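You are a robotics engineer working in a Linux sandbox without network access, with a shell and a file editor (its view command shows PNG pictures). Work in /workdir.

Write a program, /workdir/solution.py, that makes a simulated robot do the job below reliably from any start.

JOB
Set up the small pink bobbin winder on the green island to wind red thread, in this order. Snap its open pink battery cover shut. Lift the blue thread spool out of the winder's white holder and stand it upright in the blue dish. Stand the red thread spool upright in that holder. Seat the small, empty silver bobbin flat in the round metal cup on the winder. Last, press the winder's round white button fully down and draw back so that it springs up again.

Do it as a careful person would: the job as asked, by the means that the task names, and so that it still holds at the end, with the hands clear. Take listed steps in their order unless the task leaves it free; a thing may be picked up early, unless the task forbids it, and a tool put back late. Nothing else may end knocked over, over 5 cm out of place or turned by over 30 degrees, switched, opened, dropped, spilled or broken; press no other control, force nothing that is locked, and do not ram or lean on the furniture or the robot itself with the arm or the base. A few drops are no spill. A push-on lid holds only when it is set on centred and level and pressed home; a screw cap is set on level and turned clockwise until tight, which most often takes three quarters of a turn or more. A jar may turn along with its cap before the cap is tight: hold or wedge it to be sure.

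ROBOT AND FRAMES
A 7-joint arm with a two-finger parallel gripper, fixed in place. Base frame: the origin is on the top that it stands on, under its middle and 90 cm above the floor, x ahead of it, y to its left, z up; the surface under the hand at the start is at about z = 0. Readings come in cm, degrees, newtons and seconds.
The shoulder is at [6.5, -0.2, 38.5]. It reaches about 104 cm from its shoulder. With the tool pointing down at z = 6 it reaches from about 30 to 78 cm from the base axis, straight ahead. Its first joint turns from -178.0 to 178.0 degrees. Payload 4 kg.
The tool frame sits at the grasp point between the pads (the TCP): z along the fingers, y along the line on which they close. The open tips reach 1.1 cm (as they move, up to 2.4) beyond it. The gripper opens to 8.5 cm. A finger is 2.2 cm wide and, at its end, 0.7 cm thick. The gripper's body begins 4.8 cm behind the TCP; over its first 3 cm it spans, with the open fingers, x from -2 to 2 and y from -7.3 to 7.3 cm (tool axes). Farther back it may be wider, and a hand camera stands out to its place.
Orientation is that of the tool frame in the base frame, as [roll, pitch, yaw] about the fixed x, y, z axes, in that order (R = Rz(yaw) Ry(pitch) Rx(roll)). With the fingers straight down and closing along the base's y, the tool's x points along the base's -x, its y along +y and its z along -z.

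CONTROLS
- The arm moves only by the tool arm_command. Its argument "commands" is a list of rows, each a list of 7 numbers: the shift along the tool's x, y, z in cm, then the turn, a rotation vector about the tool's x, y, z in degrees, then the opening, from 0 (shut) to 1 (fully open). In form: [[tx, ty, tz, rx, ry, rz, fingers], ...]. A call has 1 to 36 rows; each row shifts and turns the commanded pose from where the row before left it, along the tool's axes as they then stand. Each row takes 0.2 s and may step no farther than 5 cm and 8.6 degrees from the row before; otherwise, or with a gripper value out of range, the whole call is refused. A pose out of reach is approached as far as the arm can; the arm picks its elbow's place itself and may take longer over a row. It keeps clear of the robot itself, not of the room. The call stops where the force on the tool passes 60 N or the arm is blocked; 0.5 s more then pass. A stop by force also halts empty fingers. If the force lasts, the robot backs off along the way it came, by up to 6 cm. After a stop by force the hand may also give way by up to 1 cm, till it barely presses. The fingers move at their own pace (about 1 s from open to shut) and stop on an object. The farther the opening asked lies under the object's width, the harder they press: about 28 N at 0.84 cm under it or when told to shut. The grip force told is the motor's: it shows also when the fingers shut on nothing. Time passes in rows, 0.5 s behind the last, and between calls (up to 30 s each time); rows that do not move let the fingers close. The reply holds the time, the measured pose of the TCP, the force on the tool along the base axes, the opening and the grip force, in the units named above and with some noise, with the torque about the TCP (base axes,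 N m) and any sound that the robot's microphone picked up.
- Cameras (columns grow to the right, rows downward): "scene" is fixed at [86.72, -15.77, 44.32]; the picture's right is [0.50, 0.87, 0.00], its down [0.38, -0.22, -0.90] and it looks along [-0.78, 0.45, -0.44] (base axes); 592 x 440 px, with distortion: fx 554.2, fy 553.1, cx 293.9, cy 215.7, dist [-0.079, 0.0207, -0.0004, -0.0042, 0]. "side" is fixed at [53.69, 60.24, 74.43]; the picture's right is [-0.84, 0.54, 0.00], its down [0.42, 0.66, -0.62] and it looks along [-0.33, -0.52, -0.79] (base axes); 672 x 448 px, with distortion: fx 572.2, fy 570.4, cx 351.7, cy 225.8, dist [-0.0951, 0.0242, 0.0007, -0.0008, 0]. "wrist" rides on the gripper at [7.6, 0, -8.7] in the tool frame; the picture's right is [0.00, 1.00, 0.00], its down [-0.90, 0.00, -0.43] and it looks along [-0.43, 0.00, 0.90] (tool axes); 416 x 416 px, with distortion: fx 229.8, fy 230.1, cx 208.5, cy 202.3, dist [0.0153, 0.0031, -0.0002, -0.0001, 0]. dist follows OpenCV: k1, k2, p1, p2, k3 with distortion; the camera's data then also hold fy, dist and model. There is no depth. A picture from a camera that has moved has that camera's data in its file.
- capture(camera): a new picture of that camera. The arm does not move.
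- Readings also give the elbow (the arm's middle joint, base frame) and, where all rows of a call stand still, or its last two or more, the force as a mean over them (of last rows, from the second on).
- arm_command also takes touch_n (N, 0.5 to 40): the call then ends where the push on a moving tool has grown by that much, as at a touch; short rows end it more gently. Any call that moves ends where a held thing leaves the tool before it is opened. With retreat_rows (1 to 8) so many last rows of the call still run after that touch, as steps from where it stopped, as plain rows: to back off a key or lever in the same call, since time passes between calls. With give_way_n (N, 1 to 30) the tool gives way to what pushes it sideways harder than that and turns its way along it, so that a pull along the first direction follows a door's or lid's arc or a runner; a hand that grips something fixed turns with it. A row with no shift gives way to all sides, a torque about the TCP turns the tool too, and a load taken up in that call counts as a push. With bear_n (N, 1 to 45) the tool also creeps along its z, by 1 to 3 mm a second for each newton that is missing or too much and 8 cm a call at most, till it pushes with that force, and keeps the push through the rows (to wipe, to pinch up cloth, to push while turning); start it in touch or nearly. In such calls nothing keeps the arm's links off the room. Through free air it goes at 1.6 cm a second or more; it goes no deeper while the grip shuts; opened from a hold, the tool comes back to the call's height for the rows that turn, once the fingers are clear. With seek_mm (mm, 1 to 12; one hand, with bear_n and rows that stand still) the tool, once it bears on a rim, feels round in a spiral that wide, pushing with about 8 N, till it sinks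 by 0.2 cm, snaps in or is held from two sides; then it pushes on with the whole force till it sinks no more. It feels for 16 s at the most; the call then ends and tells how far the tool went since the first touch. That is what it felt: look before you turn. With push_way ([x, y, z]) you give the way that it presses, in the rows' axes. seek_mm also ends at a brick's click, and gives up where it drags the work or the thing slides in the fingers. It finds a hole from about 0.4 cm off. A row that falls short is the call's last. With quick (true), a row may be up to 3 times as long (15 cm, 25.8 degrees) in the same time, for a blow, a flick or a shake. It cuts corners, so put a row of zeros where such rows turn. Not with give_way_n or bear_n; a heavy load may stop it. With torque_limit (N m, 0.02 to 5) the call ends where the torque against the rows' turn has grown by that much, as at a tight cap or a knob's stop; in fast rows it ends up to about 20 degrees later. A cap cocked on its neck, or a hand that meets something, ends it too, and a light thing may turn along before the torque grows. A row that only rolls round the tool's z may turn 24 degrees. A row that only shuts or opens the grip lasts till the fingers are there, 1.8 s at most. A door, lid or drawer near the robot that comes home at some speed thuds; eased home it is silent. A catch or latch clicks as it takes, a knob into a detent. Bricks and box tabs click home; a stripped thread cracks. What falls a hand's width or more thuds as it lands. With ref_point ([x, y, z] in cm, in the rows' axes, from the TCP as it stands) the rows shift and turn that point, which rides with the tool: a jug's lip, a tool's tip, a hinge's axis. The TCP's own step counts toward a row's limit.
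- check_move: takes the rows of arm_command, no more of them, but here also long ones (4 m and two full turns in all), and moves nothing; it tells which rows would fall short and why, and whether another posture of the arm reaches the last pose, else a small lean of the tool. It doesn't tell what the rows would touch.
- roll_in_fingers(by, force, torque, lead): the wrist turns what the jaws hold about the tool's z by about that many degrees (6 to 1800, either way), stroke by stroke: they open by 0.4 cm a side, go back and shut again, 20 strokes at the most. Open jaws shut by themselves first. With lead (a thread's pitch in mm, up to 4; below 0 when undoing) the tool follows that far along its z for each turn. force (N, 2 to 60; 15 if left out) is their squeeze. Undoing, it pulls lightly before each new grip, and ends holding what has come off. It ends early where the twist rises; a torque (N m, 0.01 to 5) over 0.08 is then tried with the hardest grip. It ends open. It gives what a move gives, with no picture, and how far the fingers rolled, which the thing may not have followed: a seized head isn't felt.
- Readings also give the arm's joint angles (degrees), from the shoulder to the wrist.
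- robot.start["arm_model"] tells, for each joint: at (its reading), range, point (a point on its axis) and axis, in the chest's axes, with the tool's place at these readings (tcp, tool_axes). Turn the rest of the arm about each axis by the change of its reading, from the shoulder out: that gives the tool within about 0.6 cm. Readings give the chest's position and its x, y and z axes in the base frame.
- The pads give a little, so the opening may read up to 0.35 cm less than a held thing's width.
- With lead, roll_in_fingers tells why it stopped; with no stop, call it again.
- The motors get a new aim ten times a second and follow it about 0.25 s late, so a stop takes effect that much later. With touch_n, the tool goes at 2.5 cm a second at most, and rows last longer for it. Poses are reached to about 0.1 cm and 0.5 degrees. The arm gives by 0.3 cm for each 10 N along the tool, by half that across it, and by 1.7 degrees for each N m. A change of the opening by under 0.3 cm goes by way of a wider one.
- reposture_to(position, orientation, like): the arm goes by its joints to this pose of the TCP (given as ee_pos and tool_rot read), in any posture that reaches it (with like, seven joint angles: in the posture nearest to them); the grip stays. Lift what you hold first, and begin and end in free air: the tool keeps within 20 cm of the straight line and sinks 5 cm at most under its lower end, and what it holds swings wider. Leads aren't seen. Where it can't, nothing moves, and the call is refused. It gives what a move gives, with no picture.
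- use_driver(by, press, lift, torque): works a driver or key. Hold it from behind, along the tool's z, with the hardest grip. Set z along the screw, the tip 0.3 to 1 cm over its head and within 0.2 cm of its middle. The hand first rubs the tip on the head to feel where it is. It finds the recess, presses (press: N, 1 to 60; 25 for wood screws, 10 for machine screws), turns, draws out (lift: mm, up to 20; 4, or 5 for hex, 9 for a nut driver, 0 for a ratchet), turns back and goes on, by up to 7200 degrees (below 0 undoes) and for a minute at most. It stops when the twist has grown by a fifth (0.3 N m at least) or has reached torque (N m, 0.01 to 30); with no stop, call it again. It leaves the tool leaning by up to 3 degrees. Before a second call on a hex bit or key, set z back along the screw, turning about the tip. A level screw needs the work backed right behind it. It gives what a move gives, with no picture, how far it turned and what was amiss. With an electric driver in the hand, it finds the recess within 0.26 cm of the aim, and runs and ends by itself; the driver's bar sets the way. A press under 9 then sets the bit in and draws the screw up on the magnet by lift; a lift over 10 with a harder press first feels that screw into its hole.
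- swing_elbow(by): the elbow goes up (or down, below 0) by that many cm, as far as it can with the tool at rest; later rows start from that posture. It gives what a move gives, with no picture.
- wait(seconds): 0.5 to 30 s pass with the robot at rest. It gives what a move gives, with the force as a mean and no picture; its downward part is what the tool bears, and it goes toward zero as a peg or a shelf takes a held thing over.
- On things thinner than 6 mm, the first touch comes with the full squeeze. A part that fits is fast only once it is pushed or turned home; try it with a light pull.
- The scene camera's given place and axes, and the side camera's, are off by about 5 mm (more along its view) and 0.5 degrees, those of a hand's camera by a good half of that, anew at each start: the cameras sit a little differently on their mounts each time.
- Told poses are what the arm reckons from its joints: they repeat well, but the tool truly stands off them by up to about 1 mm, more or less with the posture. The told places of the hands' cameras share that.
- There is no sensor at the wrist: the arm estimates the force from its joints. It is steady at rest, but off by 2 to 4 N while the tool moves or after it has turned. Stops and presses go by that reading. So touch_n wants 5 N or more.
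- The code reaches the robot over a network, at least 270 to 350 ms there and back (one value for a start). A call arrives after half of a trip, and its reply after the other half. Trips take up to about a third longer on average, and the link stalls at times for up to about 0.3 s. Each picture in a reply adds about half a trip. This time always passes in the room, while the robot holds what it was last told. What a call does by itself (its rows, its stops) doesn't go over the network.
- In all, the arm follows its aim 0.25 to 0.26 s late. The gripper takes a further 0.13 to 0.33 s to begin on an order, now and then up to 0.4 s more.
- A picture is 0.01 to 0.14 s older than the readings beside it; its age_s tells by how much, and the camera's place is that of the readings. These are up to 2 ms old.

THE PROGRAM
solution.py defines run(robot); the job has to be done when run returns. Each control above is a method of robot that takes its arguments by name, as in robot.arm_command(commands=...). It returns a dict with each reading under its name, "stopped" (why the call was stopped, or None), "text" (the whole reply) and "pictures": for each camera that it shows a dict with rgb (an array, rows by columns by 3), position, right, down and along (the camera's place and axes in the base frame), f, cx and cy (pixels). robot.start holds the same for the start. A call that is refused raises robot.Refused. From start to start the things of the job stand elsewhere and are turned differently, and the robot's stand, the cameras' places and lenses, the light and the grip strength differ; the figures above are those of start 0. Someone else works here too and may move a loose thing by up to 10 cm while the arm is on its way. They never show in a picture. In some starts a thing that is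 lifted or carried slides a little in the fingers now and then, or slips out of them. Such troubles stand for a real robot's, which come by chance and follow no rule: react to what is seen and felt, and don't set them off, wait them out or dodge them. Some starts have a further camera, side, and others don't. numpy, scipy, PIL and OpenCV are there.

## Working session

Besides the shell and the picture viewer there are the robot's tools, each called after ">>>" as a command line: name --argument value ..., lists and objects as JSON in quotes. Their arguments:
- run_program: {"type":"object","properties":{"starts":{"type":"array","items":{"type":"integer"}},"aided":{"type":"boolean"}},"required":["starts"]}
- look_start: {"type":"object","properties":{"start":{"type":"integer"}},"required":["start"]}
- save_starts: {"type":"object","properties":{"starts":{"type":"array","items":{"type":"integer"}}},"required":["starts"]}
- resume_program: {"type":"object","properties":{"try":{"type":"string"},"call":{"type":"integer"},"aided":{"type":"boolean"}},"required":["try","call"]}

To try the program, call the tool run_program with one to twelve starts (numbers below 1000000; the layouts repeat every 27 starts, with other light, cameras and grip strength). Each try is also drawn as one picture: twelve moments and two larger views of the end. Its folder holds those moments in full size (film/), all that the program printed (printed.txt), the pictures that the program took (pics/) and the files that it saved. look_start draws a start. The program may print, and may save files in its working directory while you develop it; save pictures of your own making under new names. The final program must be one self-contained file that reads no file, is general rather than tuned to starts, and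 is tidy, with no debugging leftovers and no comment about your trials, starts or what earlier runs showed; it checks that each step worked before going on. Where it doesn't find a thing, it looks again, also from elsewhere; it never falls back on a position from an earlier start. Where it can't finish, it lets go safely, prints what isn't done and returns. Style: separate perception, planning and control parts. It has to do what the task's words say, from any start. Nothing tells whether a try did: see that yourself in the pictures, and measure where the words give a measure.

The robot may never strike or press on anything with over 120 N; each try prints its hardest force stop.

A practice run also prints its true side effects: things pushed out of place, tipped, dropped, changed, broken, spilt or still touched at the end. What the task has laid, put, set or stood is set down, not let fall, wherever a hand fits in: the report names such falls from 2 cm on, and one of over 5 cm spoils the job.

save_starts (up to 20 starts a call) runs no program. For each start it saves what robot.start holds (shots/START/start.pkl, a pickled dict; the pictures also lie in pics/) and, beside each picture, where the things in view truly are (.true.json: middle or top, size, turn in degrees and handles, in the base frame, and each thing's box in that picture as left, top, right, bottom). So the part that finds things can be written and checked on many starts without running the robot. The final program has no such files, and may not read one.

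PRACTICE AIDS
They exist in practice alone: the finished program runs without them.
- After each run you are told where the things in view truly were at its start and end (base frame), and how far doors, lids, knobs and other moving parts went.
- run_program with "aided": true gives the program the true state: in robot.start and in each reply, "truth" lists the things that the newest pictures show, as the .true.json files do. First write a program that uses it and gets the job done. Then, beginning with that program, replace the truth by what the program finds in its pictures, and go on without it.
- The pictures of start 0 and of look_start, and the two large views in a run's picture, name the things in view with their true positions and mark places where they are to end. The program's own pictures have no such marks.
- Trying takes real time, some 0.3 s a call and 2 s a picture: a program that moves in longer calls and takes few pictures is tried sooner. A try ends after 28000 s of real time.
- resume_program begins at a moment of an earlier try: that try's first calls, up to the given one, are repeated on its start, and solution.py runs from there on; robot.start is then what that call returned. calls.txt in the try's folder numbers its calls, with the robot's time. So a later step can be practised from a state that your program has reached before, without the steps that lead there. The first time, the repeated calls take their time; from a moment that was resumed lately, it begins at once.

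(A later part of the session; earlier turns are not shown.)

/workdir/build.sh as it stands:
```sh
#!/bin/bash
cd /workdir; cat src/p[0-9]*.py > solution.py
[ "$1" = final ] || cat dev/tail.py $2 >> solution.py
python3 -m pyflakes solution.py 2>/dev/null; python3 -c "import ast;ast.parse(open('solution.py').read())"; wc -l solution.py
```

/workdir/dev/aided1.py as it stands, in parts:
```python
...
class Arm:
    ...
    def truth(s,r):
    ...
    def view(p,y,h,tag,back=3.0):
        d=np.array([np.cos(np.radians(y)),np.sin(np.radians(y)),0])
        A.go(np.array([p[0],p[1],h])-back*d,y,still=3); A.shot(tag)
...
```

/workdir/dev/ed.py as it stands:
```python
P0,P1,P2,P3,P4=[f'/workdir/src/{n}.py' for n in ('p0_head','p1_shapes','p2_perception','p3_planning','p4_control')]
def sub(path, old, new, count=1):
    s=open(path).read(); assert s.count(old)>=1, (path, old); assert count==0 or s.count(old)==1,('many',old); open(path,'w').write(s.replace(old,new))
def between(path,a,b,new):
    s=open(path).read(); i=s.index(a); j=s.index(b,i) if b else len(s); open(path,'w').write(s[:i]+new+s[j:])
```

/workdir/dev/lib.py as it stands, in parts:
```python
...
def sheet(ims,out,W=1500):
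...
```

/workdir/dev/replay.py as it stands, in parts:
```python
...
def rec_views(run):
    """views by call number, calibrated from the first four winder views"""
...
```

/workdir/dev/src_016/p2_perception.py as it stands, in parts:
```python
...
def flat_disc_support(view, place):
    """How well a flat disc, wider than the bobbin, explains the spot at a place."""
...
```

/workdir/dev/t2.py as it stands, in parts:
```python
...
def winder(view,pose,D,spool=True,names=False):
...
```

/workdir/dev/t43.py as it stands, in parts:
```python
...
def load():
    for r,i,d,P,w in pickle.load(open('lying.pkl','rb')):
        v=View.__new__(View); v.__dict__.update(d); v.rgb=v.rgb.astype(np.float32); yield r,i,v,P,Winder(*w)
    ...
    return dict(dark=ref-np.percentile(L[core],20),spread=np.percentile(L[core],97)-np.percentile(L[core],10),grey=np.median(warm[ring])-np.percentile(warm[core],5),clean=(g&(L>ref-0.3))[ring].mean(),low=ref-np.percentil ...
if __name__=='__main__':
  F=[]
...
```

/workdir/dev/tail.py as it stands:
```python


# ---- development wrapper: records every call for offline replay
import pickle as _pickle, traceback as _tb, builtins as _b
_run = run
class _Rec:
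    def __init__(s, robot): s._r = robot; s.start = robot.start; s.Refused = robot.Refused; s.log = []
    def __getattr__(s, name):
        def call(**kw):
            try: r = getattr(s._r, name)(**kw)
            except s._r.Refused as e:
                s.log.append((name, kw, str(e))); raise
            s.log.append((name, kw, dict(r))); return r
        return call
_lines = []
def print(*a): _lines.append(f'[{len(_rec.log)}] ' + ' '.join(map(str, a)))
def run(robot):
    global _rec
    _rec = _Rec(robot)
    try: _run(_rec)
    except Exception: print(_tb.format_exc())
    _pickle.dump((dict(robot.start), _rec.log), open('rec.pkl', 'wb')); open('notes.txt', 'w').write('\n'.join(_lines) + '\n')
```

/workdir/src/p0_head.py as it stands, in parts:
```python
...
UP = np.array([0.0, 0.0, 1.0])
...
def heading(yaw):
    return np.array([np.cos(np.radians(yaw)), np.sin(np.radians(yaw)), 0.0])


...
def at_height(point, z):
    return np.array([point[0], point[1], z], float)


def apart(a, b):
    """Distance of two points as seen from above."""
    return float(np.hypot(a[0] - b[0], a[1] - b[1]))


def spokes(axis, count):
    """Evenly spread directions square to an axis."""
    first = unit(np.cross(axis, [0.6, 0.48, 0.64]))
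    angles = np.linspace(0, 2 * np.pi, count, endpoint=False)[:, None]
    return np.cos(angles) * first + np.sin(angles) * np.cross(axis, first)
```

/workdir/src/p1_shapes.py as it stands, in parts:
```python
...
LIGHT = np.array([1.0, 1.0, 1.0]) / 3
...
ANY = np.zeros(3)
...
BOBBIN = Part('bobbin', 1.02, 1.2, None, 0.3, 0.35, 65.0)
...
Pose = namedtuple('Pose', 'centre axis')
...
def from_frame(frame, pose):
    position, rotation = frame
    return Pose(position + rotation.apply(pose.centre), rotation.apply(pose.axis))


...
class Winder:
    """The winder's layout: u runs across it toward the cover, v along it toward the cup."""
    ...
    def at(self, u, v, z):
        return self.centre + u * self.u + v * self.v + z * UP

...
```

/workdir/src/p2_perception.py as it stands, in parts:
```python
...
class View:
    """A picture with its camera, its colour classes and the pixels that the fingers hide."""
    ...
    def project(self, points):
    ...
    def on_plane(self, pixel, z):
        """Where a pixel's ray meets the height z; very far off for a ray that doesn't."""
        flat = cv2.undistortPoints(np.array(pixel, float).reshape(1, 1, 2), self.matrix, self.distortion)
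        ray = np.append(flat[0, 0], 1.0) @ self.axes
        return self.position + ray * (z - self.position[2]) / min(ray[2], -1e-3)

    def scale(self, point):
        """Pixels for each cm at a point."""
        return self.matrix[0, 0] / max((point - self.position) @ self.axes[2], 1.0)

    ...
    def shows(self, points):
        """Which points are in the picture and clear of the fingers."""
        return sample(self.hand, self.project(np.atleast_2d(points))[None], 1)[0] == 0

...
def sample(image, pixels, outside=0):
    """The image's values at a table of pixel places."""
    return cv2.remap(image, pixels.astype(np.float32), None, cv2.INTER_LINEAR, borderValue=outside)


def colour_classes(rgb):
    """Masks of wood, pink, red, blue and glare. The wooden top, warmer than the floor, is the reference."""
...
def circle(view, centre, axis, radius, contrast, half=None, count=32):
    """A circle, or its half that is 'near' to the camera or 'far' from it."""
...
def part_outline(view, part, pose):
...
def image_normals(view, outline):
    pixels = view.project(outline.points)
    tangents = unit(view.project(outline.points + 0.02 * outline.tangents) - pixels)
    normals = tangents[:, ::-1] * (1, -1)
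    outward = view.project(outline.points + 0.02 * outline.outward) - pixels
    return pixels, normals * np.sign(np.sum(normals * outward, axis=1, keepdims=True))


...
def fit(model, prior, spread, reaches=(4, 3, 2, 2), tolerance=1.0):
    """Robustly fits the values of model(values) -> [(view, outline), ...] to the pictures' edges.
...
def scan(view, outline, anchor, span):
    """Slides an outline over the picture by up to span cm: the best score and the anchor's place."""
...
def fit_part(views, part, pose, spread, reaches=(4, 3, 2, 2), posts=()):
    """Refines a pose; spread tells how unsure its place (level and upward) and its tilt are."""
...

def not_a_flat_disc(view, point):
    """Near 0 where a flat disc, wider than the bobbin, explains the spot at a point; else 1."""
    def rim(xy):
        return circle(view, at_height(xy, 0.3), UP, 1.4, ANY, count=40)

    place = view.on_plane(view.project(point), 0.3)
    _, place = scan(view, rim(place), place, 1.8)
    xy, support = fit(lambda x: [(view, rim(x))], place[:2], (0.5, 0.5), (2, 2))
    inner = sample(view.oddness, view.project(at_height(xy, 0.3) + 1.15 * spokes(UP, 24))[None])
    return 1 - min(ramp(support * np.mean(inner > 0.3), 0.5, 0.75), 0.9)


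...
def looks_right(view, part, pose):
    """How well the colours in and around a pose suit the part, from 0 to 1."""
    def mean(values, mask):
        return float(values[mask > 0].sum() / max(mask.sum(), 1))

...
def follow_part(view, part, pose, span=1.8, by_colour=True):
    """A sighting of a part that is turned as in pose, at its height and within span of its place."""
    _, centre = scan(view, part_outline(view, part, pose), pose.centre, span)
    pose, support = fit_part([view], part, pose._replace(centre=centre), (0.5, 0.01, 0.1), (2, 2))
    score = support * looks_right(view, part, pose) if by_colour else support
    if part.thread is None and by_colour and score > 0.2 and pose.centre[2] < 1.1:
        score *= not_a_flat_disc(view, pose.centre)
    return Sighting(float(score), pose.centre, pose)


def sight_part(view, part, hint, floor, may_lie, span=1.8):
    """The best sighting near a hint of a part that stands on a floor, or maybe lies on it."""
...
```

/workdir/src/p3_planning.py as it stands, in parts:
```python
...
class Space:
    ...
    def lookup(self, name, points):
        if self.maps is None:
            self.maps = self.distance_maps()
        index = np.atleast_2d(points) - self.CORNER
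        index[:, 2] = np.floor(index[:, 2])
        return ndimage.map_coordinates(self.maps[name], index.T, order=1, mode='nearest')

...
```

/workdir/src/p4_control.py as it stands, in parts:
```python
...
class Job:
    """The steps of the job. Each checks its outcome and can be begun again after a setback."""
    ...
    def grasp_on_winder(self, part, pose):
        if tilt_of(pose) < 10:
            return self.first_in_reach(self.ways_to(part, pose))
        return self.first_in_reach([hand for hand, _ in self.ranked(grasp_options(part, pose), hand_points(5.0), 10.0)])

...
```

```bash
cd /workdir/dev && cat > mkbob.py <<'E'
# collects wrist views in which the standing bobbin and the coat button are untouched
from replay import *
import re
D=[]
for d in sorted(glob.glob('/workdir/runs/01[456]_*')+glob.glob('/workdir/runs/02[0-9]_*')):
    run=d.split('/')[-1]; T=truth(int(run.split('start')[1])%27)
    m=re.search(r'\[(\d+)\] hover bobbin',open(d+'/notes.txt').read())
    if not m or 'empty bobbin' not in T: continue
    V,W=rec_views(run); b=np.array(T['empty bobbin']['centre']); 
    c=np.array(T['coat button']['centre']) if 'coat button' in T else W.at(-13,-19,.2)
    for i,v in V.items():
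        if i<=int(m[1]) and v.tool is not None and v.opening>3.5 and (v.tool[0][2]>20 or i==int(m[1])):
            v.rgb=v.rgb.astype(np.uint8); v.colours=None; D.append((run,i,v.__dict__,W.pose,b,c))
pickle.dump(D,open('bob.pkl','wb')); print(len(D))
E
time python3 mkbob.py
cat > t53.py <<'E'
from replay import *
def views():
    for run,i,d,W,b,c in pickle.load(open('/workdir/dev/bob.pkl','rb')):
        v=View.__new__(View); v.__dict__.update(d); v.rgb=v.rgb.astype(np.float32); v.colours=colour_classes(v.rgb); yield run,i,v,Winder(*W),b,c
def crop(v,p,text,S=4):
    q=v.project(p); r=int(2.6*v.scale(p)); im=cv2.getRectSubPix(v.rgb.astype(np.uint8),(2*r,2*r),tuple(map(float,q))); im=cv2.resize(im,(110,110),interpolation=cv2.INTER_CUBIC)
    for k,t in enumerate(text.split('|')): cv2.putText(im,t,(1,10+95*k),0,.38,(0,0,255),1)
    return im
if __name__=='__main__':
  B=[];C=[]
  for run,i,v,W,b,c in views():
    for p,L in ((b,B),(c,C)):
        q=v.project(p)
        if np.all(v.shows(p+1.6*spokes(UP,8))) and np.linalg.norm(q-208)<175:
            s=sight_part(v,BOBBIN,p,0.,False); pose=s.thing
            _,sup=fit_part([v],BOBBIN,pose,(0.5,.01,.1),(2,2))
            L.append((s.score,sup,looks_right(v,BOBBIN,pose),not_a_flat_disc(v,pose.centre),run[-3:].strip('t'),i,v,p,v.tool[0][2]))
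  for L in (B,C): print(len(L),np.percentile([x[0] for x in L],[0,2,5,10,25,50,75,90,95,98,100]).round(2))
  B.sort(key=lambda x:x[0]); C.sort(key=lambda x:-x[0])
  print('hover',sorted(round(x[0],2) for x in B if x[-1]<20)[:6])
  sheet([crop(x[6],x[7],f'{x[4]} {x[5]} {x[0]:.2f}|{x[1]:.1f} {x[2]:.1f} {x[3]:.1f}') for x in B[:39]+C[:26]],'a.png',1460)
E
time python3 t53.py
```

```text
438
294 [0.01 0.09 0.19 0.39 0.59 0.73 0.82 0.88 0.92 0.94 1.  ]
197 [0.   0.03 0.04 0.04 0.05 0.06 0.07 0.1  0.17 0.36 0.87]
hover [0.29, 0.59, 0.6, 0.6, 0.6, 0.62]
real	1m41.218s
user	1m45.494s
sys	0m5.920s

real	0m19.956s
user	0m18.575s
sys	0m1.522s
```

View /workdir/dev/a.png

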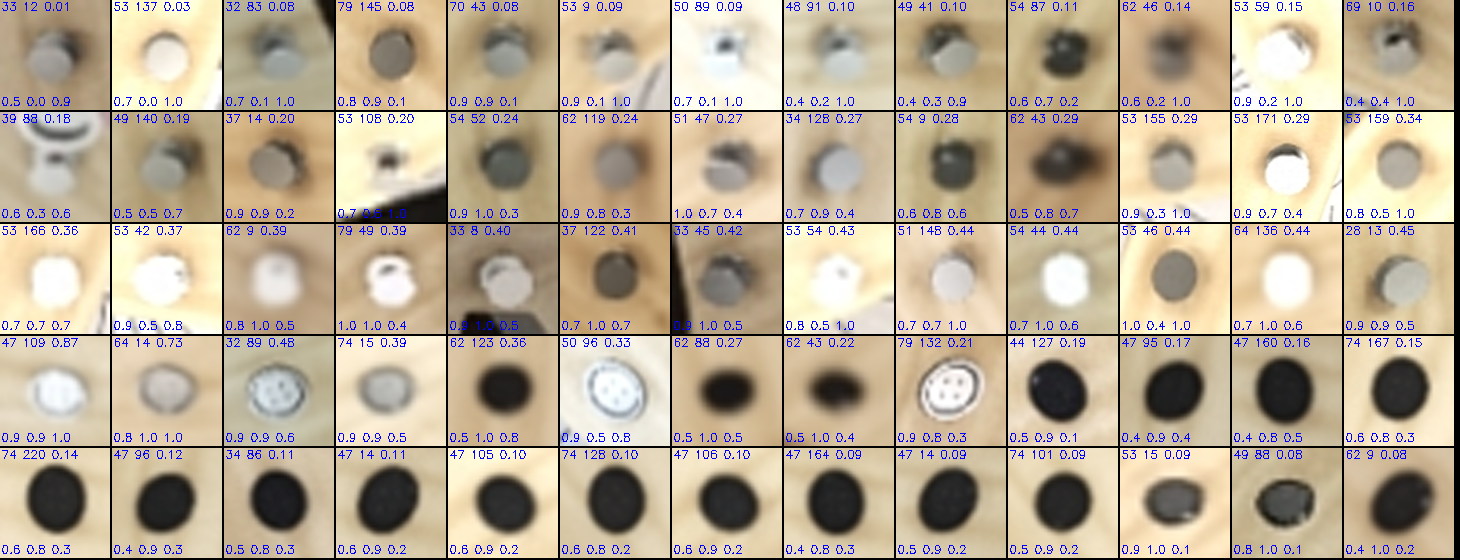

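```bash
cd /workdir/dev && cat > t54.py <<'E'
from t53 import *
def disc(view,point):
    def rim(xy): return circle(view, at_height(xy, 0.3), UP, 1.4, ANY, count=40)
    place = view.on_plane(view.project(point), 0.3)
    _, place = scan(view, rim(place), place, 1.8)
    xy, support = fit(lambda x: [(view, rim(x))], place[:2], (0.5, 0.5), (2, 2))
    inner = sample(view.oddness, view.project(at_height(xy, 0.3) + 1.15 * spokes(UP, 24))[None])
    # edge strength on the rim, and evenness of the ring inside it
    o=rim(xy); px,n=image_normals(view,o)
    st=np.linalg.norm(sample(view.rgb,(px-1.3*n)[None])[0]-sample(view.rgb,(px+1.3*n)[None])[0],axis=1)/1.7
    ring=sample(view.rgb, view.project(at_height(xy, 0.3) + 1.1 * spokes(UP, 24))[None])[0]@LIGHT
    _,tight=fit(lambda x: [(view, rim(x))], xy, (0.5, 0.5), (2,),0.5)
    return support,np.mean(inner>0.3),np.percentile(st,20)/(np.percentile(st,80)+1),tight,np.std(np.log(ring+20))
R=[]
for run,i,v,W,b,c in views():
    for k,p in enumerate((b,c)):
        q=v.project(p)
        if np.all(v.shows(p+1.6*spokes(UP,8))) and np.linalg.norm(q-208)<175:
            pose=Pose(v.on_plane(q,0.6),UP)
            _, centre = scan(v, part_outline(v, BOBBIN, pose), pose.centre, 1.8)
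            pose, sup = fit_part([v], BOBBIN, pose._replace(centre=centre), (0.5, 0.01, 0.1), (2, 2))
            R.append((k,v.tool[0][2],sup,looks_right(v,BOBBIN,pose),*disc(v,pose.centre)))
R=np.array(R); np.save('bob.npy',R)
import matplotlib; matplotlib.use('Agg'); import matplotlib.pyplot as plt
f,a=plt.subplots(1,4,figsize=(18,4.5))
for k,col in ((0,'b'),(1,'r')):
    X=R[R[:,0]==k]; j=np.random.rand(len(X))*.015
    for ax,(x,y,t) in zip(a,((X[:,2],X[:,4]*X[:,5],'sup / disc'),(X[:,6],X[:,4]*X[:,5],'even / disc'),(X[:,2],X[:,7],'sup/tight'),(X[:,8],X[:,4]*X[:,5],'ringstd/disc'))):
        ax.scatter(x+j,y+j[::-1],c=col,s=np.where(X[:,1]<20,50,8)); ax.set_title(t)
plt.tight_layout(); plt.savefig('a.png',dpi=85)
E
python3 t54.py 2>&1 | tail -3
```

```text
    import matplotlib; matplotlib.use('Agg'); import matplotlib.pyplot as plt
    ^^^^^^^^^^^^^^^^^
ModuleNotFoundError: No module named 'matplotlib'
```

View /workdir/dev/a.png

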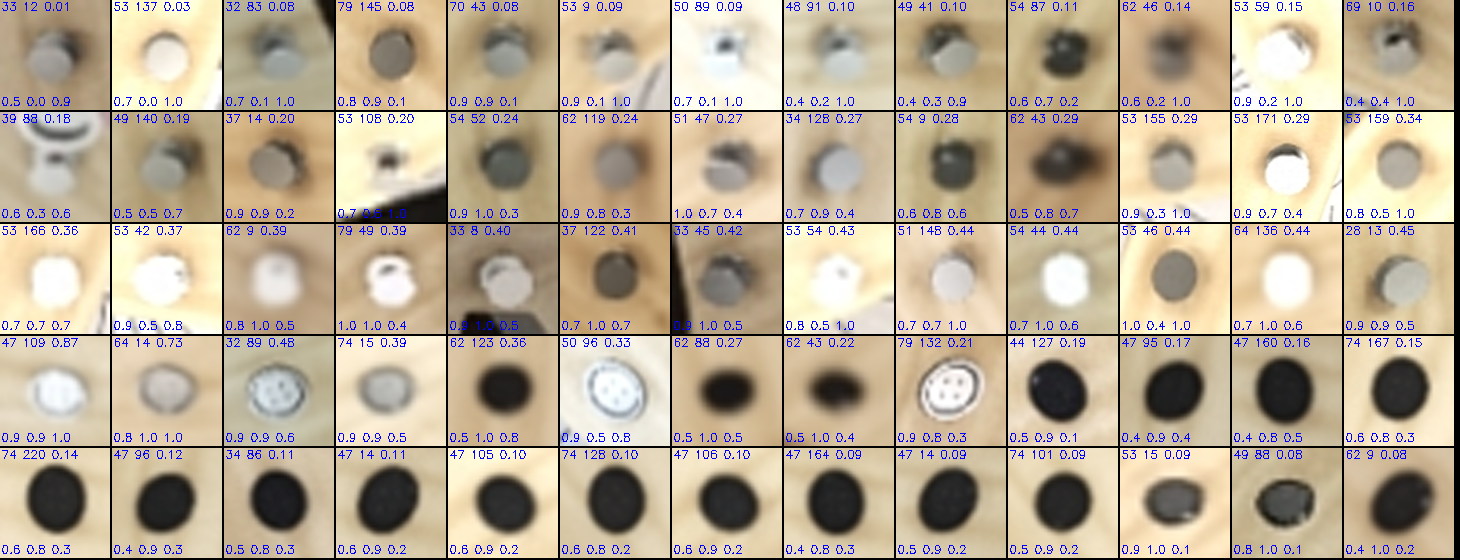

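```bash
cd /workdir/dev && cat > t55.py <<'E'
import numpy as np
R=np.load('bob.npy'); k,z,sup,lr,ds,inn,even,tight,std=R.T
def ramp(v,a,b): return np.clip((v-a)/(b-a),0,1)
for n,x in dict(sup=sup,lr=lr,ds=ds,inn=inn,even=even,tight=tight,std=std,dm=ds*inn-sup,dm2=ds-sup).items():
    print(n,np.percentile(x[k==0],[2,10,50,90,98]).round(2),np.percentile(x[k==1],[2,10,50,90,98]).round(2))
def rep(n,f):
    s=sup*lr*(1-np.minimum(f,.9)); print(f'{n:22s} bob<.3 {np.mean(s[k==0]<.3):.3f} <.45 {np.mean(s[k==0]<.45):.3f} hover min {s[(k==0)&(z<20)].min():.2f} | coat>.2 {np.mean(s[k==1]>.2):.3f} >.35 {np.mean(s[k==1]>.35):.3f}',np.sort(s[k==1])[-4:].round(2))
rep('none',0*ds); rep('now',ramp(ds*inn,.5,.75))
rep('rel',ramp(ds*inn-sup,-.25,0.0)); rep('rel2',ramp(ds*inn-sup,-.2,0.05)); rep('rel3',ramp(ds*inn-.5*sup,.15,.4))
rep('even',ramp(ds*inn,.5,.75)*ramp(even,.2,.45)); rep('even2',ramp(even,.3,.55)); rep('even3',ramp(ds*even,.2,.4)); rep('even4',ramp(ds*inn*even,.15,.35))
rep('std',ramp(ds*inn,.5,.75)*ramp(std,.25,.15)); rep('ds',ramp(ds,.65,.85));rep('tight',ramp(tight*inn,.35,.6))
E
python3 t55.py
```

```text
sup [0.54 0.68 0.86 0.94 1.  ] [0.41 0.45 0.58 0.76 0.88]
lr [0.21 0.74 0.93 0.98 1.  ] [0.68 0.76 0.93 0.99 1.  ]
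ds [0.4  0.5  0.65 0.78 0.88] [0.62 0.7  1.   1.   1.  ]
inn [0.33 0.46 0.67 0.83 0.92] [0.78 1.   1.   1.   1.  ]
even [0.11 0.18 0.32 0.5  0.56] [0.35 0.61 0.81 0.9  0.92]
tight [0.3  0.35 0.48 0.6  0.7 ] [0.42 0.48 0.8  1.   1.  ]
std [0.07 0.1  0.18 0.27 0.33] [0.06 0.09 0.17 0.26 0.32]
dm [-0.74 -0.6  -0.43 -0.2  -0.01] [-0.26  0.12  0.33  0.51  0.57]
dm2 [-0.48 -0.39 -0.19  0.01  0.14] [-0.19  0.13  0.34  0.51  0.57]
none                   bob<.3 0.048 <.45 0.065 hover min 0.59 | coat>.2 0.990 >.35 0.954 [0.8  0.85 0.87 0.87]
now                    bob<.3 0.085 <.45 0.133 hover min 0.29 | coat>.2 0.046 >.35 0.025 [0.39 0.48 0.73 0.87]
rel                    bob<.3 0.085 <.45 0.116 hover min 0.59 | coat>.2 0.030 >.35 0.030 [0.66 0.73 0.8  0.87]
rel2                   bob<.3 0.068 <.45 0.099 hover min 0.59 | coat>.2 0.030 >.35 0.030 [0.73 0.77 0.8  0.87]
rel3                   bob<.3 0.071 <.45 0.102 hover min 0.56 | coat>.2 0.030 >.35 0.030 [0.6  0.73 0.73 0.87]
even                   bob<.3 0.071 <.45 0.109 hover min 0.45 | coat>.2 0.056 >.35 0.030 [0.39 0.66 0.73 0.87]
even2                  bob<.3 0.235 <.45 0.364 hover min 0.08 | coat>.2 0.036 >.35 0.036 [0.54 0.73 0.76 0.81]
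even3                  bob<.3 0.211 <.45 0.276 hover min 0.17 | coat>.2 0.036 >.35 0.025 [0.45 0.73 0.8  0.87]
even4                  bob<.3 0.109 <.45 0.177 hover min 0.22 | coat>.2 0.030 >.35 0.020 [0.38 0.65 0.73 0.87]
std                    bob<.3 0.058 <.45 0.102 hover min 0.59 | coat>.2 0.406 >.35 0.284 [0.66 0.73 0.77 0.87]
ds                     bob<.3 0.167 <.45 0.293 hover min 0.50 | coat>.2 0.137 >.35 0.071 [0.62 0.73 0.8  0.87]
tight                  bob<.3 0.085 <.45 0.156 hover min 0.38 | coat>.2 0.102 >.35 0.030 [0.36 0.48 0.73 0.87]
```

```bash
cd /workdir && cat > /tmp/e3.py <<'E'
from ed import *
sub(P2,'''def not_a_flat_disc(view, point):
    """Near 0 where a flat disc, wider than the bobbin, explains the spot at a point; else 1."""
''','''def flat_disc_support(view, point):
    """How well a flat disc, wider than the bobbin, explains the spot at a point."""
''')
sub(P2,"""    return 1 - min(ramp(support * np.mean(inner > 0.3), 0.5, 0.75), 0.9)
""","""    return support * np.mean(inner > 0.3)
""")
sub(P2,"""        score *= not_a_flat_disc(view, pose.centre)
""","""        score *= max(ramp(support - flat_disc_support(view, pose.centre), -0.05, 0.2), 0.1)
""")
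E
PYTHONPATH=dev python3 /tmp/e3.py
cat > dev/x_moved.py <<'E'
# no side camera, and the program's idea of where things are is thrown off as if they had been moved
_rng = np.random.default_rng(); _once = set()
def _off(): return _rng.uniform(5, 10) * heading(_rng.uniform(0, 360))
_init = Job.__init__
def _i(self, robot):
    robot.start = dict(robot.start); robot.start['pictures'] = {k: v for k, v in robot.start['pictures'].items() if k != 'side'}
    _init(self, robot)
Job.__init__ = _i
def _free(self, p, r):
    for _ in range(200):
        d = _off(); q = at_height(p + d, 0)
        if self.space.lookup('table', q)[0] < -2 and self.space.lookup('standing', q + 10 * UP)[0] > r and 30 < apart(q, (0, 0)) < 66: return d
    return d
_fg = Job.find_grasp
def _find_grasp(self, part, lean):
    pose, hand = _fg(self, part, lean)
    if part not in _once:
        _once.add(part); d = _free(self, pose.centre, 9); print('MOVED', part.name, d.round(1)); self.false_leads[-1] = pose.centre + d
        return pose._replace(centre=pose.centre + d), hand._replace(position=hand.position + d)
    return pose, hand
Job.find_grasp = _find_grasp
_fd = Job.find_dish
def _find_dish(self):
    _fd(self)
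    if 'dish' not in _once:
        _once.add('dish'); d = _free(self, self.dish, 9); print('MOVED dish', d.round(1))
        self.dish = self.dish + d; self.over_dish = self.over_dish._replace(position=self.over_dish.position + d)
Job.find_dish = _find_dish
_when = _rng.choice(['shut_cover', 'grip', 'seat', 'seat2', 'press_button'])
def _wrap(name):
    old = getattr(Job, name)
    def f(self, *a):
        if 'winder' not in _once and (_when == name or _when == 'seat2' and name == 'seat' and self.part is BOBBIN):
            _once.add('winder'); d = _free(self, self.winder.centre, 9); d[0] = abs(d[0]) if self.winder.centre[0] < 36 else d[0]; turn = _rng.uniform(-15, 15)
            print('MOVED winder', _when, d.round(1), round(turn)); self.winder = Winder(*(self.winder.pose + (d[0], d[1], turn)))
            if name == 'grip':
                pose = from_frame(self.winder.frame, self.on_winder[a[0]]); a = (a[0], pose, self.grasp_on_winder(a[0], pose))
        return old(self, *a)
    f.__name__ = name; setattr(Job, name, f)
for _n in ('shut_cover', 'grip', 'seat', 'press_button'): _wrap(_n)
E
./build.sh dev dev/x_moved.py
```

```text
1906 solution.py
```

>>> run_program --starts '[203,517,1001,2500,5003,7777]'

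```text
start 203: the program ran to its end; ended at 547 s after 246 calls; force stops 0; side effects: none; picture: runs/022_start203/film.png
truly, at the start (base frame, cm): winder battery cover middle [44.7, -3.9, 7.2], turned to 90.0 degrees (shut 0.0, open 90.0); thread spool middle [41.2, -5.4, 6.1], turned 0.0 degrees; button dish middle [36.4, 19.9, 1.8], turned -161.0 degrees; thread spool middle [32.3, -0.2, 2.5], turned -12.0 degrees; winder spool holder top [41.2, -5.4, 3.6], turned 90.0 degrees; empty bobbin middle [14.7, 28.5, 0.6], turned -1.0 degrees; inside of the winder spindle top [41.2, 3.6, 4.1], turned 90.0 degrees; winder button middle [45.4, 3.9, 3.9], slid to -0.0 (shut 0.0, open 0.3); heat press switch middle [68.6, 8.9, 15.9], turned to -0.0 degrees (shut 0.0, open 50.0); heat press dial middle [68.6, 14.1, 5.5], turned to 0.0 degrees (shut 0.0, open 180.0); winder spindle middle [41.2, 3.6, 4.1], turned to 0.0 degrees (shut 0.0, open 360.0)
truly, at the end (base frame, cm): winder battery cover middle [46.3, -3.9, 5.0], turned to -0.0 degrees (shut 0.0, open 90.0); thread spool middle [36.3, 19.8, 2.9], turned 15.0 degrees; button dish middle [36.4, 19.9, 1.8], turned -161.0 degrees; thread spool middle [41.2, -5.4, 6.1], turned 90.0 degrees; winder spool holder top [41.2, -5.4, 3.6], turned 90.0 degrees; empty bobbin middle [41.2, 3.7, 4.7], turned -79.0 degrees; inside of the winder spindle top [41.2, 3.6, 4.1], turned 90.0 degrees; winder button middle [45.4, 3.9, 3.9], slid to -0.0 (shut 0.0, open 0.3); winder spindle middle [41.2, 3.6, 4.1], turned to 9732.2 degrees (shut 0.0, open 360.0); bobbin winder middle [43.0, -0.9, 3.0], turned 90.0 degrees; heat press switch middle [68.6, 8.9, 15.9], turned to -0.0 degrees (shut 0.0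, open 50.0); heat press plug middle [59.5, -20.8, 12.7], turned 180.0 degrees; heat press cord middle [62.1, -14.5, 2.5]; heat press dial middle [68.6, 14.1, 5.5], turned to 0.0 degrees (shut 0.0, open 180.0); coat button middle [30.0, -19.9, 0.2], turned 0.0 degrees; heat press middle [83.7, 1.5, 8.5], turned -180.0 degrees
truly, parts that move: winder battery cover turns from 0 (shut) to 90 (open) degrees: 90 at the start, -0 to 90 on the way, -0 at the end; winder button slides from 0 (shut) to 3 (open) mm: -0 at the start, -0 to -0 on the way, -0 at the end; heat press switch turns from 0 (shut) to 50 (open) degrees: -0 at the start, -0 to -0 on the way, -0 at the end; heat press dial turns from 0 (shut) to 180 (open) degrees: 0 at the start, 0 to 0 on the way, 0 at the end; winder spindle turns from 0 (shut) to 360 (open) degrees: 0 at the start, 0 to 9732.2 on the way, 9732.2 at the end; heat press lid turns from 0 (shut) to 58 (open) degrees: 57.7 at the start, 57.7 to 57.7 on the way, 57.7 at the end; winder battery bay spring slides from 0 (shut) to 3 (open) mm: 1.7 at the start, 1.7 to 1.7 on the way, 1.7 at the end

start 517: the program ran to its end; ended at 897 s after 401 calls; force stops 0; side effects: none; picture: runs/022_start517/film.png
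truly, at the start (base frame, cm): winder battery cover middle [44.7, 0.0, 7.2], turned to 90.0 degrees (shut 0.0, open 90.0); thread spool middle [41.2, -1.5, 6.1], turned 0.0 degrees; button dish middle [52.9, 27.0, 1.8], turned -10.0 degrees; thread spool middle [58.4, 2.1, 2.5], turned -119.0 degrees; winder spool holder top [41.2, -1.5, 3.6], turned 90.0 degrees; empty bobbin middle [58.5, 15.0, 0.6], turned -157.0 degrees; inside of the winder spindle top [41.2, 7.5, 4.1], turned 90.0 degrees; winder button middle [45.4, 7.8, 3.9], slid to -0.0 (shut 0.0, open 0.3); winder spindle middle [41.2, 7.5, 4.1], turned to 0.0 degrees (shut 0.0, open 360.0); heat press switch middle [68.6, 8.9, 15.9], turned to -0.0 degrees (shut 0.0, open 50.0); bobbin winder middle [43.0, 3.0, 3.0], turned 90.0 degrees; heat press dial middle [68.6, 14.1, 5.5], turned to 0.0 degrees (shut 0.0, open 180.0); heat press plug middle [59.5, -20.8, 12.7], turned 180.0 degrees; heat press cord middle [62.1, -14.5, 2.5]; coat button middle [30.0, -16.0, 0.2], turned 0.0 degrees; heat press middle [83.7, 1.5, 8.5], turned -180.0 degrees
truly, at the end (base frame, cm): winder battery cover middle [46.3, 0.0, 5.0], turned to -0.0 degrees (shut 0.0, open 90.0); thread spool middle [52.9, 27.1, 2.9], turned 15.0 degrees; button dish middle [52.9, 27.0, 1.8], turned -10.0 degrees; thread spool middle [41.2, -1.5, 6.1], turned -49.0 degrees; winder spool holder top [41.2, -1.5, 3.6], turned 90.0 degrees; empty bobbin middle [41.3, 7.5, 4.7], turned 123.0 degrees; inside of the winder spindle top [41.2, 7.5, 4.1], turned 90.0 degrees; winder button middle [45.4, 7.8, 3.9], slid to -0.0 (shut 0.0, open 0.3); winder spindle middle [41.2, 7.5, 4.1], turned to 9363.8 degrees (shut 0.0, open 360.0); bobbin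 winder middle [43.0, 3.0, 3.0], turned 90.0 degrees; heat press switch middle [68.6, 8.9, 15.9], turned to -0.0 degrees (shut 0.0, open 50.0); heat press plug middle [59.5, -20.8, 12.7], turned 180.0 degrees; heat press dial middle [68.6, 14.1, 5.5], turned to -0.0 degrees (shut 0.0, open 180.0); heat press cord middle [62.1, -14.5, 2.5]; coat button middle [30.0, -16.0, 0.2], turned 0.0 degrees; heat press middle [83.7, 1.5, 8.5], turned -180.0 degrees
truly, parts that move: winder battery cover turns from 0 (shut) to 90 (open) degrees: 90 at the start, -0 to 90 on the way, -0 at the end; winder button slides from 0 (shut) to 3 (open) mm: -0 at the start, -0 to -0 on the way, -0 at the end; winder spindle turns from 0 (shut) to 360 (open) degrees: 0 at the start, -7.6 to 9363.8 on the way, 9363.8 at the end; heat press switch turns from 0 (shut) to 50 (open) degrees: -0 at the start, -0 to -0 on the way, -0 at the end; heat press dial turns from 0 (shut) to 180 (open) degrees: 0 at the start, 0 to 0 on the way, -0 at the end; heat press lid turns from 0 (shut) to 58 (open) degrees: 57.7 at the start, -0 to 57.7 on the way, -0 at the end; winder battery bay spring slides from 0 (shut) to 3 (open) mm: 1.7 at the start, 1.7 to 1.7 on the way, 1.7 at the end; top island drawer slides from 0 (shut) to 408 (open) mm: 0 at the start, 0 to 0 on the way, 0 at the end

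start 1001: the program ran to its end; ended at 495 s after 225 calls; force stops 0; side effects: none; picture: runs/022_start1001/film.png
truly, at the start (base frame, cm): winder battery cover middle [44.7, -6.5, 7.2], turned to 90.0 degrees (shut 0.0, open 90.0); thread spool middle [41.2, -8.0, 6.1], turned 0.0 degrees; button dish middle [39.0, 22.9, 1.8], turned -54.0 degrees; thread spool middle [33.9, 4.8, 2.5], turned 109.0 degrees; winder spool holder top [41.2, -8.0, 3.6], turned 90.0 degrees; empty bobbin middle [46.5, 10.8, 0.6], turned -113.0 degrees; inside of the winder spindle top [41.2, 1.0, 4.1], turned 90.0 degrees; winder button middle [45.4, 1.3, 3.9], slid to -0.0 (shut 0.0, open 0.3); rechargeable battery middle [45.6, -6.4, 4.3], turned 90.0 degrees; winder spindle middle [41.2, 1.0, 4.1], turned to 0.0 degrees (shut 0.0, open 360.0); heat press plug middle [59.5, -20.8, 12.7], turned 180.0 degrees; heat press switch middle [68.6, 8.9, 15.9], turned to -0.0 degrees (shut 0.0, open 50.0); bobbin winder middle [43.0, -3.5, 3.0], turned 90.0 degrees; heat press cord middle [62.1, -14.5, 2.5]; heat press dial middle [68.6, 14.1, 5.5], turned to 0.0 degrees (shut 0.0, open 180.0); coat button middle [30.0, -22.5, 0.2], turned 0.0 degrees
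truly, at the end (base frame, cm): winder battery cover middle [46.3, -6.5, 5.0], turned to -0.0 degrees (shut 0.0, open 90.0); thread spool middle [39.1, 22.8, 2.9], turned 46.0 degrees; button dish middle [39.0, 22.9, 1.8], turned -54.0 degrees; thread spool middle [41.2, -8.0, 6.1], turned 52.0 degrees; winder spool holder top [41.2, -8.0, 3.6], turned 90.0 degrees; empty bobbin middle [41.3, 1.0, 4.7], turned -124.0 degrees; inside of the winder spindle top [41.2, 1.0, 4.1], turned 90.0 degrees; winder button middle [45.4, 1.3, 3.9], slid to -0.0 (shut 0.0, open 0.3); rechargeable battery middle [45.6, -6.5, 4.3], turned 90.0 degrees; winder spindle middle [41.2, 1.0, 4.1], turned to 9709.2 degrees (shut 0.0, open 360.0); bobbin winder middle [43.0, -3.5, 3.0], turned 90.0 degrees; heat press plug middle [59.5, -20.8, 12.7], turned 180.0 degrees; heat press switch middle [68.6, 8.9, 15.9], turned to -0.0 degrees (shut 0.0, open 50.0); heat press cord middle [62.1, -14.5, 2.5]; heat press dial middle [68.6, 14.1, 5.5], turned to 0.0 degrees (shut 0.0, open 180.0); coat button middle [30.0, -22.5, 0.2], turned 0.0 degrees
truly, parts that move: winder battery cover turns from 0 (shut) to 90 (open) degrees: 90 at the start, -0 to 90 on the way, -0 at the end; winder button slides from 0 (shut) to 3 (open) mm: -0 at the start, -0 to -0 on the way, -0 at the end; winder spindle turns from 0 (shut) to 360 (open) degrees: 0 at the start, -0.7 to 9709.2 on the way, 9709.2 at the end; heat press switch turns from 0 (shut) to 50 (open) degrees: -0 at the start, -0 to -0 on the way, -0 at the end; heat press dial turns from 0 (shut) to 180 (open) degrees: 0 at the start, 0 to 0 on the way, 0 at the end; winder battery bay spring slides from 0 (shut) to 3 (open) mm: 1.7 at the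 start, 1.7 to 1.7 on the way, 1.7 at the end; heat press lid turns from 0 (shut) to 58 (open) degrees: 57.7 at the start, 57.7 to 57.7 on the way, 57.7 at the end

start 2500: the program ran to its end; ended at 484 s after 213 calls; force stops 0; side effects: none; picture: runs/022_start2500/film.png
truly, at the start (base frame, cm): winder battery cover middle [44.7, -8.7, 7.2], turned to 90.0 degrees (shut 0.0, open 90.0); thread spool middle [41.2, -10.2, 6.1], turned 0.0 degrees; button dish middle [50.2, 22.8, 1.8], turned 22.0 degrees; thread spool middle [31.4, -7.9, 2.5], turned -106.0 degrees; winder spool holder top [41.2, -10.2, 3.6], turned 90.0 degrees; empty bobbin middle [38.4, 10.4, 0.6], turned 114.0 degrees; inside of the winder spindle top [41.2, -1.2, 4.1], turned 90.0 degrees; winder button middle [45.4, -0.9, 3.9], slid to -0.0 (shut 0.0, open 0.3); heat press switch middle [68.6, 3.9, 15.9], turned to -0.0 degrees (shut 0.0, open 50.0); heat press dial middle [68.6, 9.1, 5.5], turned to 0.0 degrees (shut 0.0, open 180.0); winder spindle middle [41.2, -1.2, 4.1], turned to 0.0 degrees (shut 0.0, open 360.0); rechargeable battery middle [45.6, -8.6, 4.3], turned 90.0 degrees; bobbin winder middle [43.0, -5.7, 3.0], turned 90.0 degrees; heat press lid middle [89.0, -5.0, 28.5], turned to 57.7 degrees (shut 0.0, open 58.0); heat press middle [83.7, -3.5, 8.5], turned -180.0 degrees
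truly, at the end (base frame, cm): winder battery cover middle [46.3, -8.7, 5.0], turned to -0.0 degrees (shut 0.0, open 90.0); thread spool middle [50.4, 22.8, 2.9], turned 0.0 degrees; button dish middle [50.2, 22.8, 1.8], turned 22.0 degrees; thread spool middle [41.2, -10.2, 6.1], turned 163.0 degrees; winder spool holder top [41.2, -10.2, 3.6], turned 90.0 degrees; empty bobbin middle [41.2, -1.2, 4.7], turned 167.0 degrees; inside of the winder spindle top [41.2, -1.2, 4.1], turned 90.0 degrees; winder button middle [45.4, -0.9, 3.9], slid to -0.0 (shut 0.0, open 0.3); winder spindle middle [41.2, -1.2, 4.1], turned to 9804.3 degrees (shut 0.0, open 360.0); bobbin winder middle [43.0, -5.7, 3.0], turned 90.0 degrees; heat press switch middle [68.6, 3.9, 15.9], turned to -0.0 degrees (shut 0.0, open 50.0); heat press plug middle [59.5, -25.8, 12.7], turned 180.0 degrees; heat press cord middle [62.1, -19.5, 2.5]; heat press dial middle [68.6, 9.1, 5.5], turned to 0.0 degrees (shut 0.0, open 180.0); coat button middle [30.0, -24.7, 0.2], turned 0.0 degrees; heat press middle [83.7, -3.5, 8.5], turned -180.0 degrees
truly, parts that move: winder battery cover turns from 0 (shut) to 90 (open) degrees: 90 at the start, -0 to 90 on the way, -0 at the end; winder button slides from 0 (shut) to 3 (open) mm: -0 at the start, -0 to -0 on the way, -0 at the end; heat press switch turns from 0 (shut) to 50 (open) degrees: -0 at the start, -0 to -0 on the way, -0 at the end; heat press dial turns from 0 (shut) to 180 (open) degrees: 0 at the start, 0 to 0 on the way, 0 at the end; winder spindle turns from 0 (shut) to 360 (open) degrees: 0 at the start, 0 to 9804.3 on the way, 9804.3 at the end; heat press lid turns from 0 (shut) to 58 (open) degrees: 57.7 at the start, 57.7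 to 57.7 on the way, 57.7 at the end; winder battery bay spring slides from 0 (shut) to 3 (open) mm: 1.7 at the start, 1.7 to 1.7 on the way, 1.7 at the end; top island drawer slides from 0 (shut) to 408 (open) mm: 0 at the start, 0 to 0 on the way, 0 at the end

start 5003: the program ran to its end; ended at 562 s after 251 calls; force stops 0; side effects: none; picture: runs/022_start5003/film.png
truly, at the start (base frame, cm): winder battery cover middle [33.0, 11.0, 7.2], turned to 90.0 degrees (shut 0.0, open 90.0); thread spool middle [29.5, 9.5, 6.1], turned 0.0 degrees; button dish middle [51.2, 13.6, 1.8], turned 103.0 degrees; thread spool middle [40.6, -5.7, 2.5], turned 91.0 degrees; winder spool holder top [29.5, 9.5, 3.6], turned 90.0 degrees; empty bobbin middle [20.1, 30.6, 0.6], turned 146.0 degrees; inside of the winder spindle top [29.5, 18.5, 4.1], turned 90.0 degrees; winder button middle [33.7, 18.8, 3.9], slid to -0.0 (shut 0.0, open 0.3); heat press switch middle [68.6, 13.9, 15.9], turned to -0.0 degrees (shut 0.0, open 50.0); winder spindle middle [29.5, 18.5, 4.1], turned to 0.0 degrees (shut 0.0, open 360.0); rechargeable battery middle [33.9, 11.1, 4.3], turned 90.0 degrees; heat press dial middle [68.6, 19.1, 5.5], turned to 0.0 degrees (shut 0.0, open 180.0); bobbin winder middle [31.3, 14.0, 3.0], turned 90.0 degrees
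truly, at the end (base frame, cm): winder battery cover middle [34.6, 11.0, 5.0], turned to -0.0 degrees (shut 0.0, open 90.0); thread spool middle [51.0, 13.5, 2.9], turned -33.0 degrees; button dish middle [51.2, 13.6, 1.8], turned 103.0 degrees; thread spool middle [29.5, 9.5, 6.1], turned 108.0 degrees; winder spool holder top [29.5, 9.5, 3.6], turned 90.0 degrees; empty bobbin middle [29.6, 18.5, 4.7], turned 93.0 degrees; inside of the winder spindle top [29.5, 18.5, 4.1], turned 90.0 degrees; winder button middle [33.7, 18.8, 3.9], slid to -0.0 (shut 0.0, open 0.3); rechargeable battery middle [33.9, 11.1, 4.3], turned 90.0 degrees; winder spindle middle [29.5, 18.5, 4.1], turned to 9386.0 degrees (shut 0.0, open 360.0); bobbin winder middle [31.3, 14.0, 3.0], turned 90.0 degrees; coat button middle [18.3, -5.0, 0.2], turned 0.0 degrees; heat press switch middle [68.6, 13.9, 15.9], turned to -0.0 degrees (shut 0.0, open 50.0); heat press dial middle [68.6, 19.1, 5.5], turned to 0.0 degrees (shut 0.0, open 180.0); heat press plug middle [59.5, -15.8, 12.7], turned 180.0 degrees; heat press cord middle [62.1, -9.5, 2.5]
truly, parts that move: winder battery cover turns from 0 (shut) to 90 (open) degrees: 90 at the start, -0 to 90 on the way, -0 at the end; winder button slides from 0 (shut) to 3 (open) mm: -0 at the start, -0 to -0 on the way, -0 at the end; heat press switch turns from 0 (shut) to 50 (open) degrees: -0 at the start, -0 to -0 on the way, -0 at the end; winder spindle turns from 0 (shut) to 360 (open) degrees: 0 at the start, 0 to 9386 on the way, 9386 at the end; heat press dial turns from 0 (shut) to 180 (open) degrees: 0 at the start, 0 to 0 on the way, 0 at the end; winder battery bay spring slides from 0 (shut) to 3 (open) mm: 1.7 at the start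, 1.7 to 1.7 on the way, 1.7 at the end; heat press lid turns from 0 (shut) to 58 (open) degrees: 57.7 at the start, 57.7 to 57.7 on the way, 57.7 at the end

start 7777: the program ran to its end; ended at 544 s after 241 calls; force stops 0; side effects: none; picture: runs/022_start7777/film.png
truly, at the start (base frame, cm): winder battery cover middle [44.7, -2.9, 7.2], turned to 90.0 degrees (shut 0.0, open 90.0); thread spool middle [41.2, -4.4, 6.1], turned 0.0 degrees; button dish middle [49.8, 25.1, 1.8], turned -41.0 degrees; thread spool middle [53.1, -27.5, 2.5], turned -167.0 degrees; winder spool holder top [41.2, -4.4, 3.6], turned 90.0 degrees; empty bobbin middle [37.9, 19.4, 0.6], turned 53.0 degrees; inside of the winder spindle top [41.2, 4.6, 4.1], turned 90.0 degrees; winder button middle [45.4, 4.9, 3.9], slid to -0.0 (shut 0.0, open 0.3); heat press switch middle [68.6, 3.9, 15.9], turned to -0.0 degrees (shut 0.0, open 50.0); rechargeable battery middle [45.6, -2.8, 4.3], turned 90.0 degrees; heat press plug middle [59.5, -25.8, 12.7], turned 180.0 degrees; winder spindle middle [41.2, 4.6, 4.1], turned to 0.0 degrees (shut 0.0, open 360.0); bobbin winder middle [43.0, 0.1, 3.0], turned 90.0 degrees; heat press dial middle [68.6, 9.1, 5.5], turned to 0.0 degrees (shut 0.0, open 180.0); heat press cord middle [62.1, -19.5, 2.5]; heat press lid middle [89.0, -5.0, 28.5], turned to 57.7 degrees (shut 0.0, open 58.0)
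truly, at the end (base frame, cm): winder battery cover middle [46.3, -2.9, 5.0], turned to -0.0 degrees (shut 0.0, open 90.0); thread spool middle [50.0, 25.0, 2.9], turned 48.0 degrees; button dish middle [49.8, 25.1, 1.8], turned -41.0 degrees; thread spool middle [41.2, -4.3, 6.1], turned -54.0 degrees; winder spool holder top [41.2, -4.4, 3.6], turned 90.0 degrees; empty bobbin middle [41.3, 4.6, 4.7], turned -129.0 degrees; inside of the winder spindle top [41.3, 4.6, 4.1], turned 90.0 degrees; winder button middle [45.5, 4.9, 3.9], slid to -0.0 (shut 0.0, open 0.3); winder spindle middle [41.3, 4.6, 4.1], turned to 9645.1 degrees (shut 0.0, open 360.0); bobbin winder middle [43.0, 0.1, 3.0], turned 90.0 degrees; heat press switch middle [68.6, 3.9, 15.9], turned to -0.0 degrees (shut 0.0, open 50.0); heat press dial middle [68.6, 9.1, 5.5], turned to 0.0 degrees (shut 0.0, open 180.0); heat press plug middle [59.5, -25.8, 12.7], turned 180.0 degrees; heat press cord middle [62.1, -19.5, 2.5]; coat button middle [30.0, -18.9, 0.2], turned 0.0 degrees; heat press middle [83.7, -3.5, 8.5], turned -180.0 degrees
truly, parts that move: winder battery cover turns from 0 (shut) to 90 (open) degrees: 90 at the start, -0 to 90 on the way, -0 at the end; winder button slides from 0 (shut) to 3 (open) mm: -0 at the start, -0 to -0 on the way, -0 at the end; heat press switch turns from 0 (shut) to 50 (open) degrees: -0 at the start, -0 to -0 on the way, -0 at the end; winder spindle turns from 0 (shut) to 360 (open) degrees: 0 at the start, 0 to 9645.1 on the way, 9645.1 at the end; heat press dial turns from 0 (shut) to 180 (open) degrees: 0 at the start, 0 to 0 on the way, 0 at the end; heat press lid turns from 0 (shut) to 58 (open) degrees: 57.7 at the start, 57.7 to 57.7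 on the way, 57.7 at the end; winder battery bay spring slides from 0 (shut) to 3 (open) mm: 1.7 at the start, 1.7 to 1.7 on the way, 1.7 at the end; top island drawer slides from 0 (shut) to 408 (open) mm: 0 at the start, 0 to 0 on the way, 0 at the end
```

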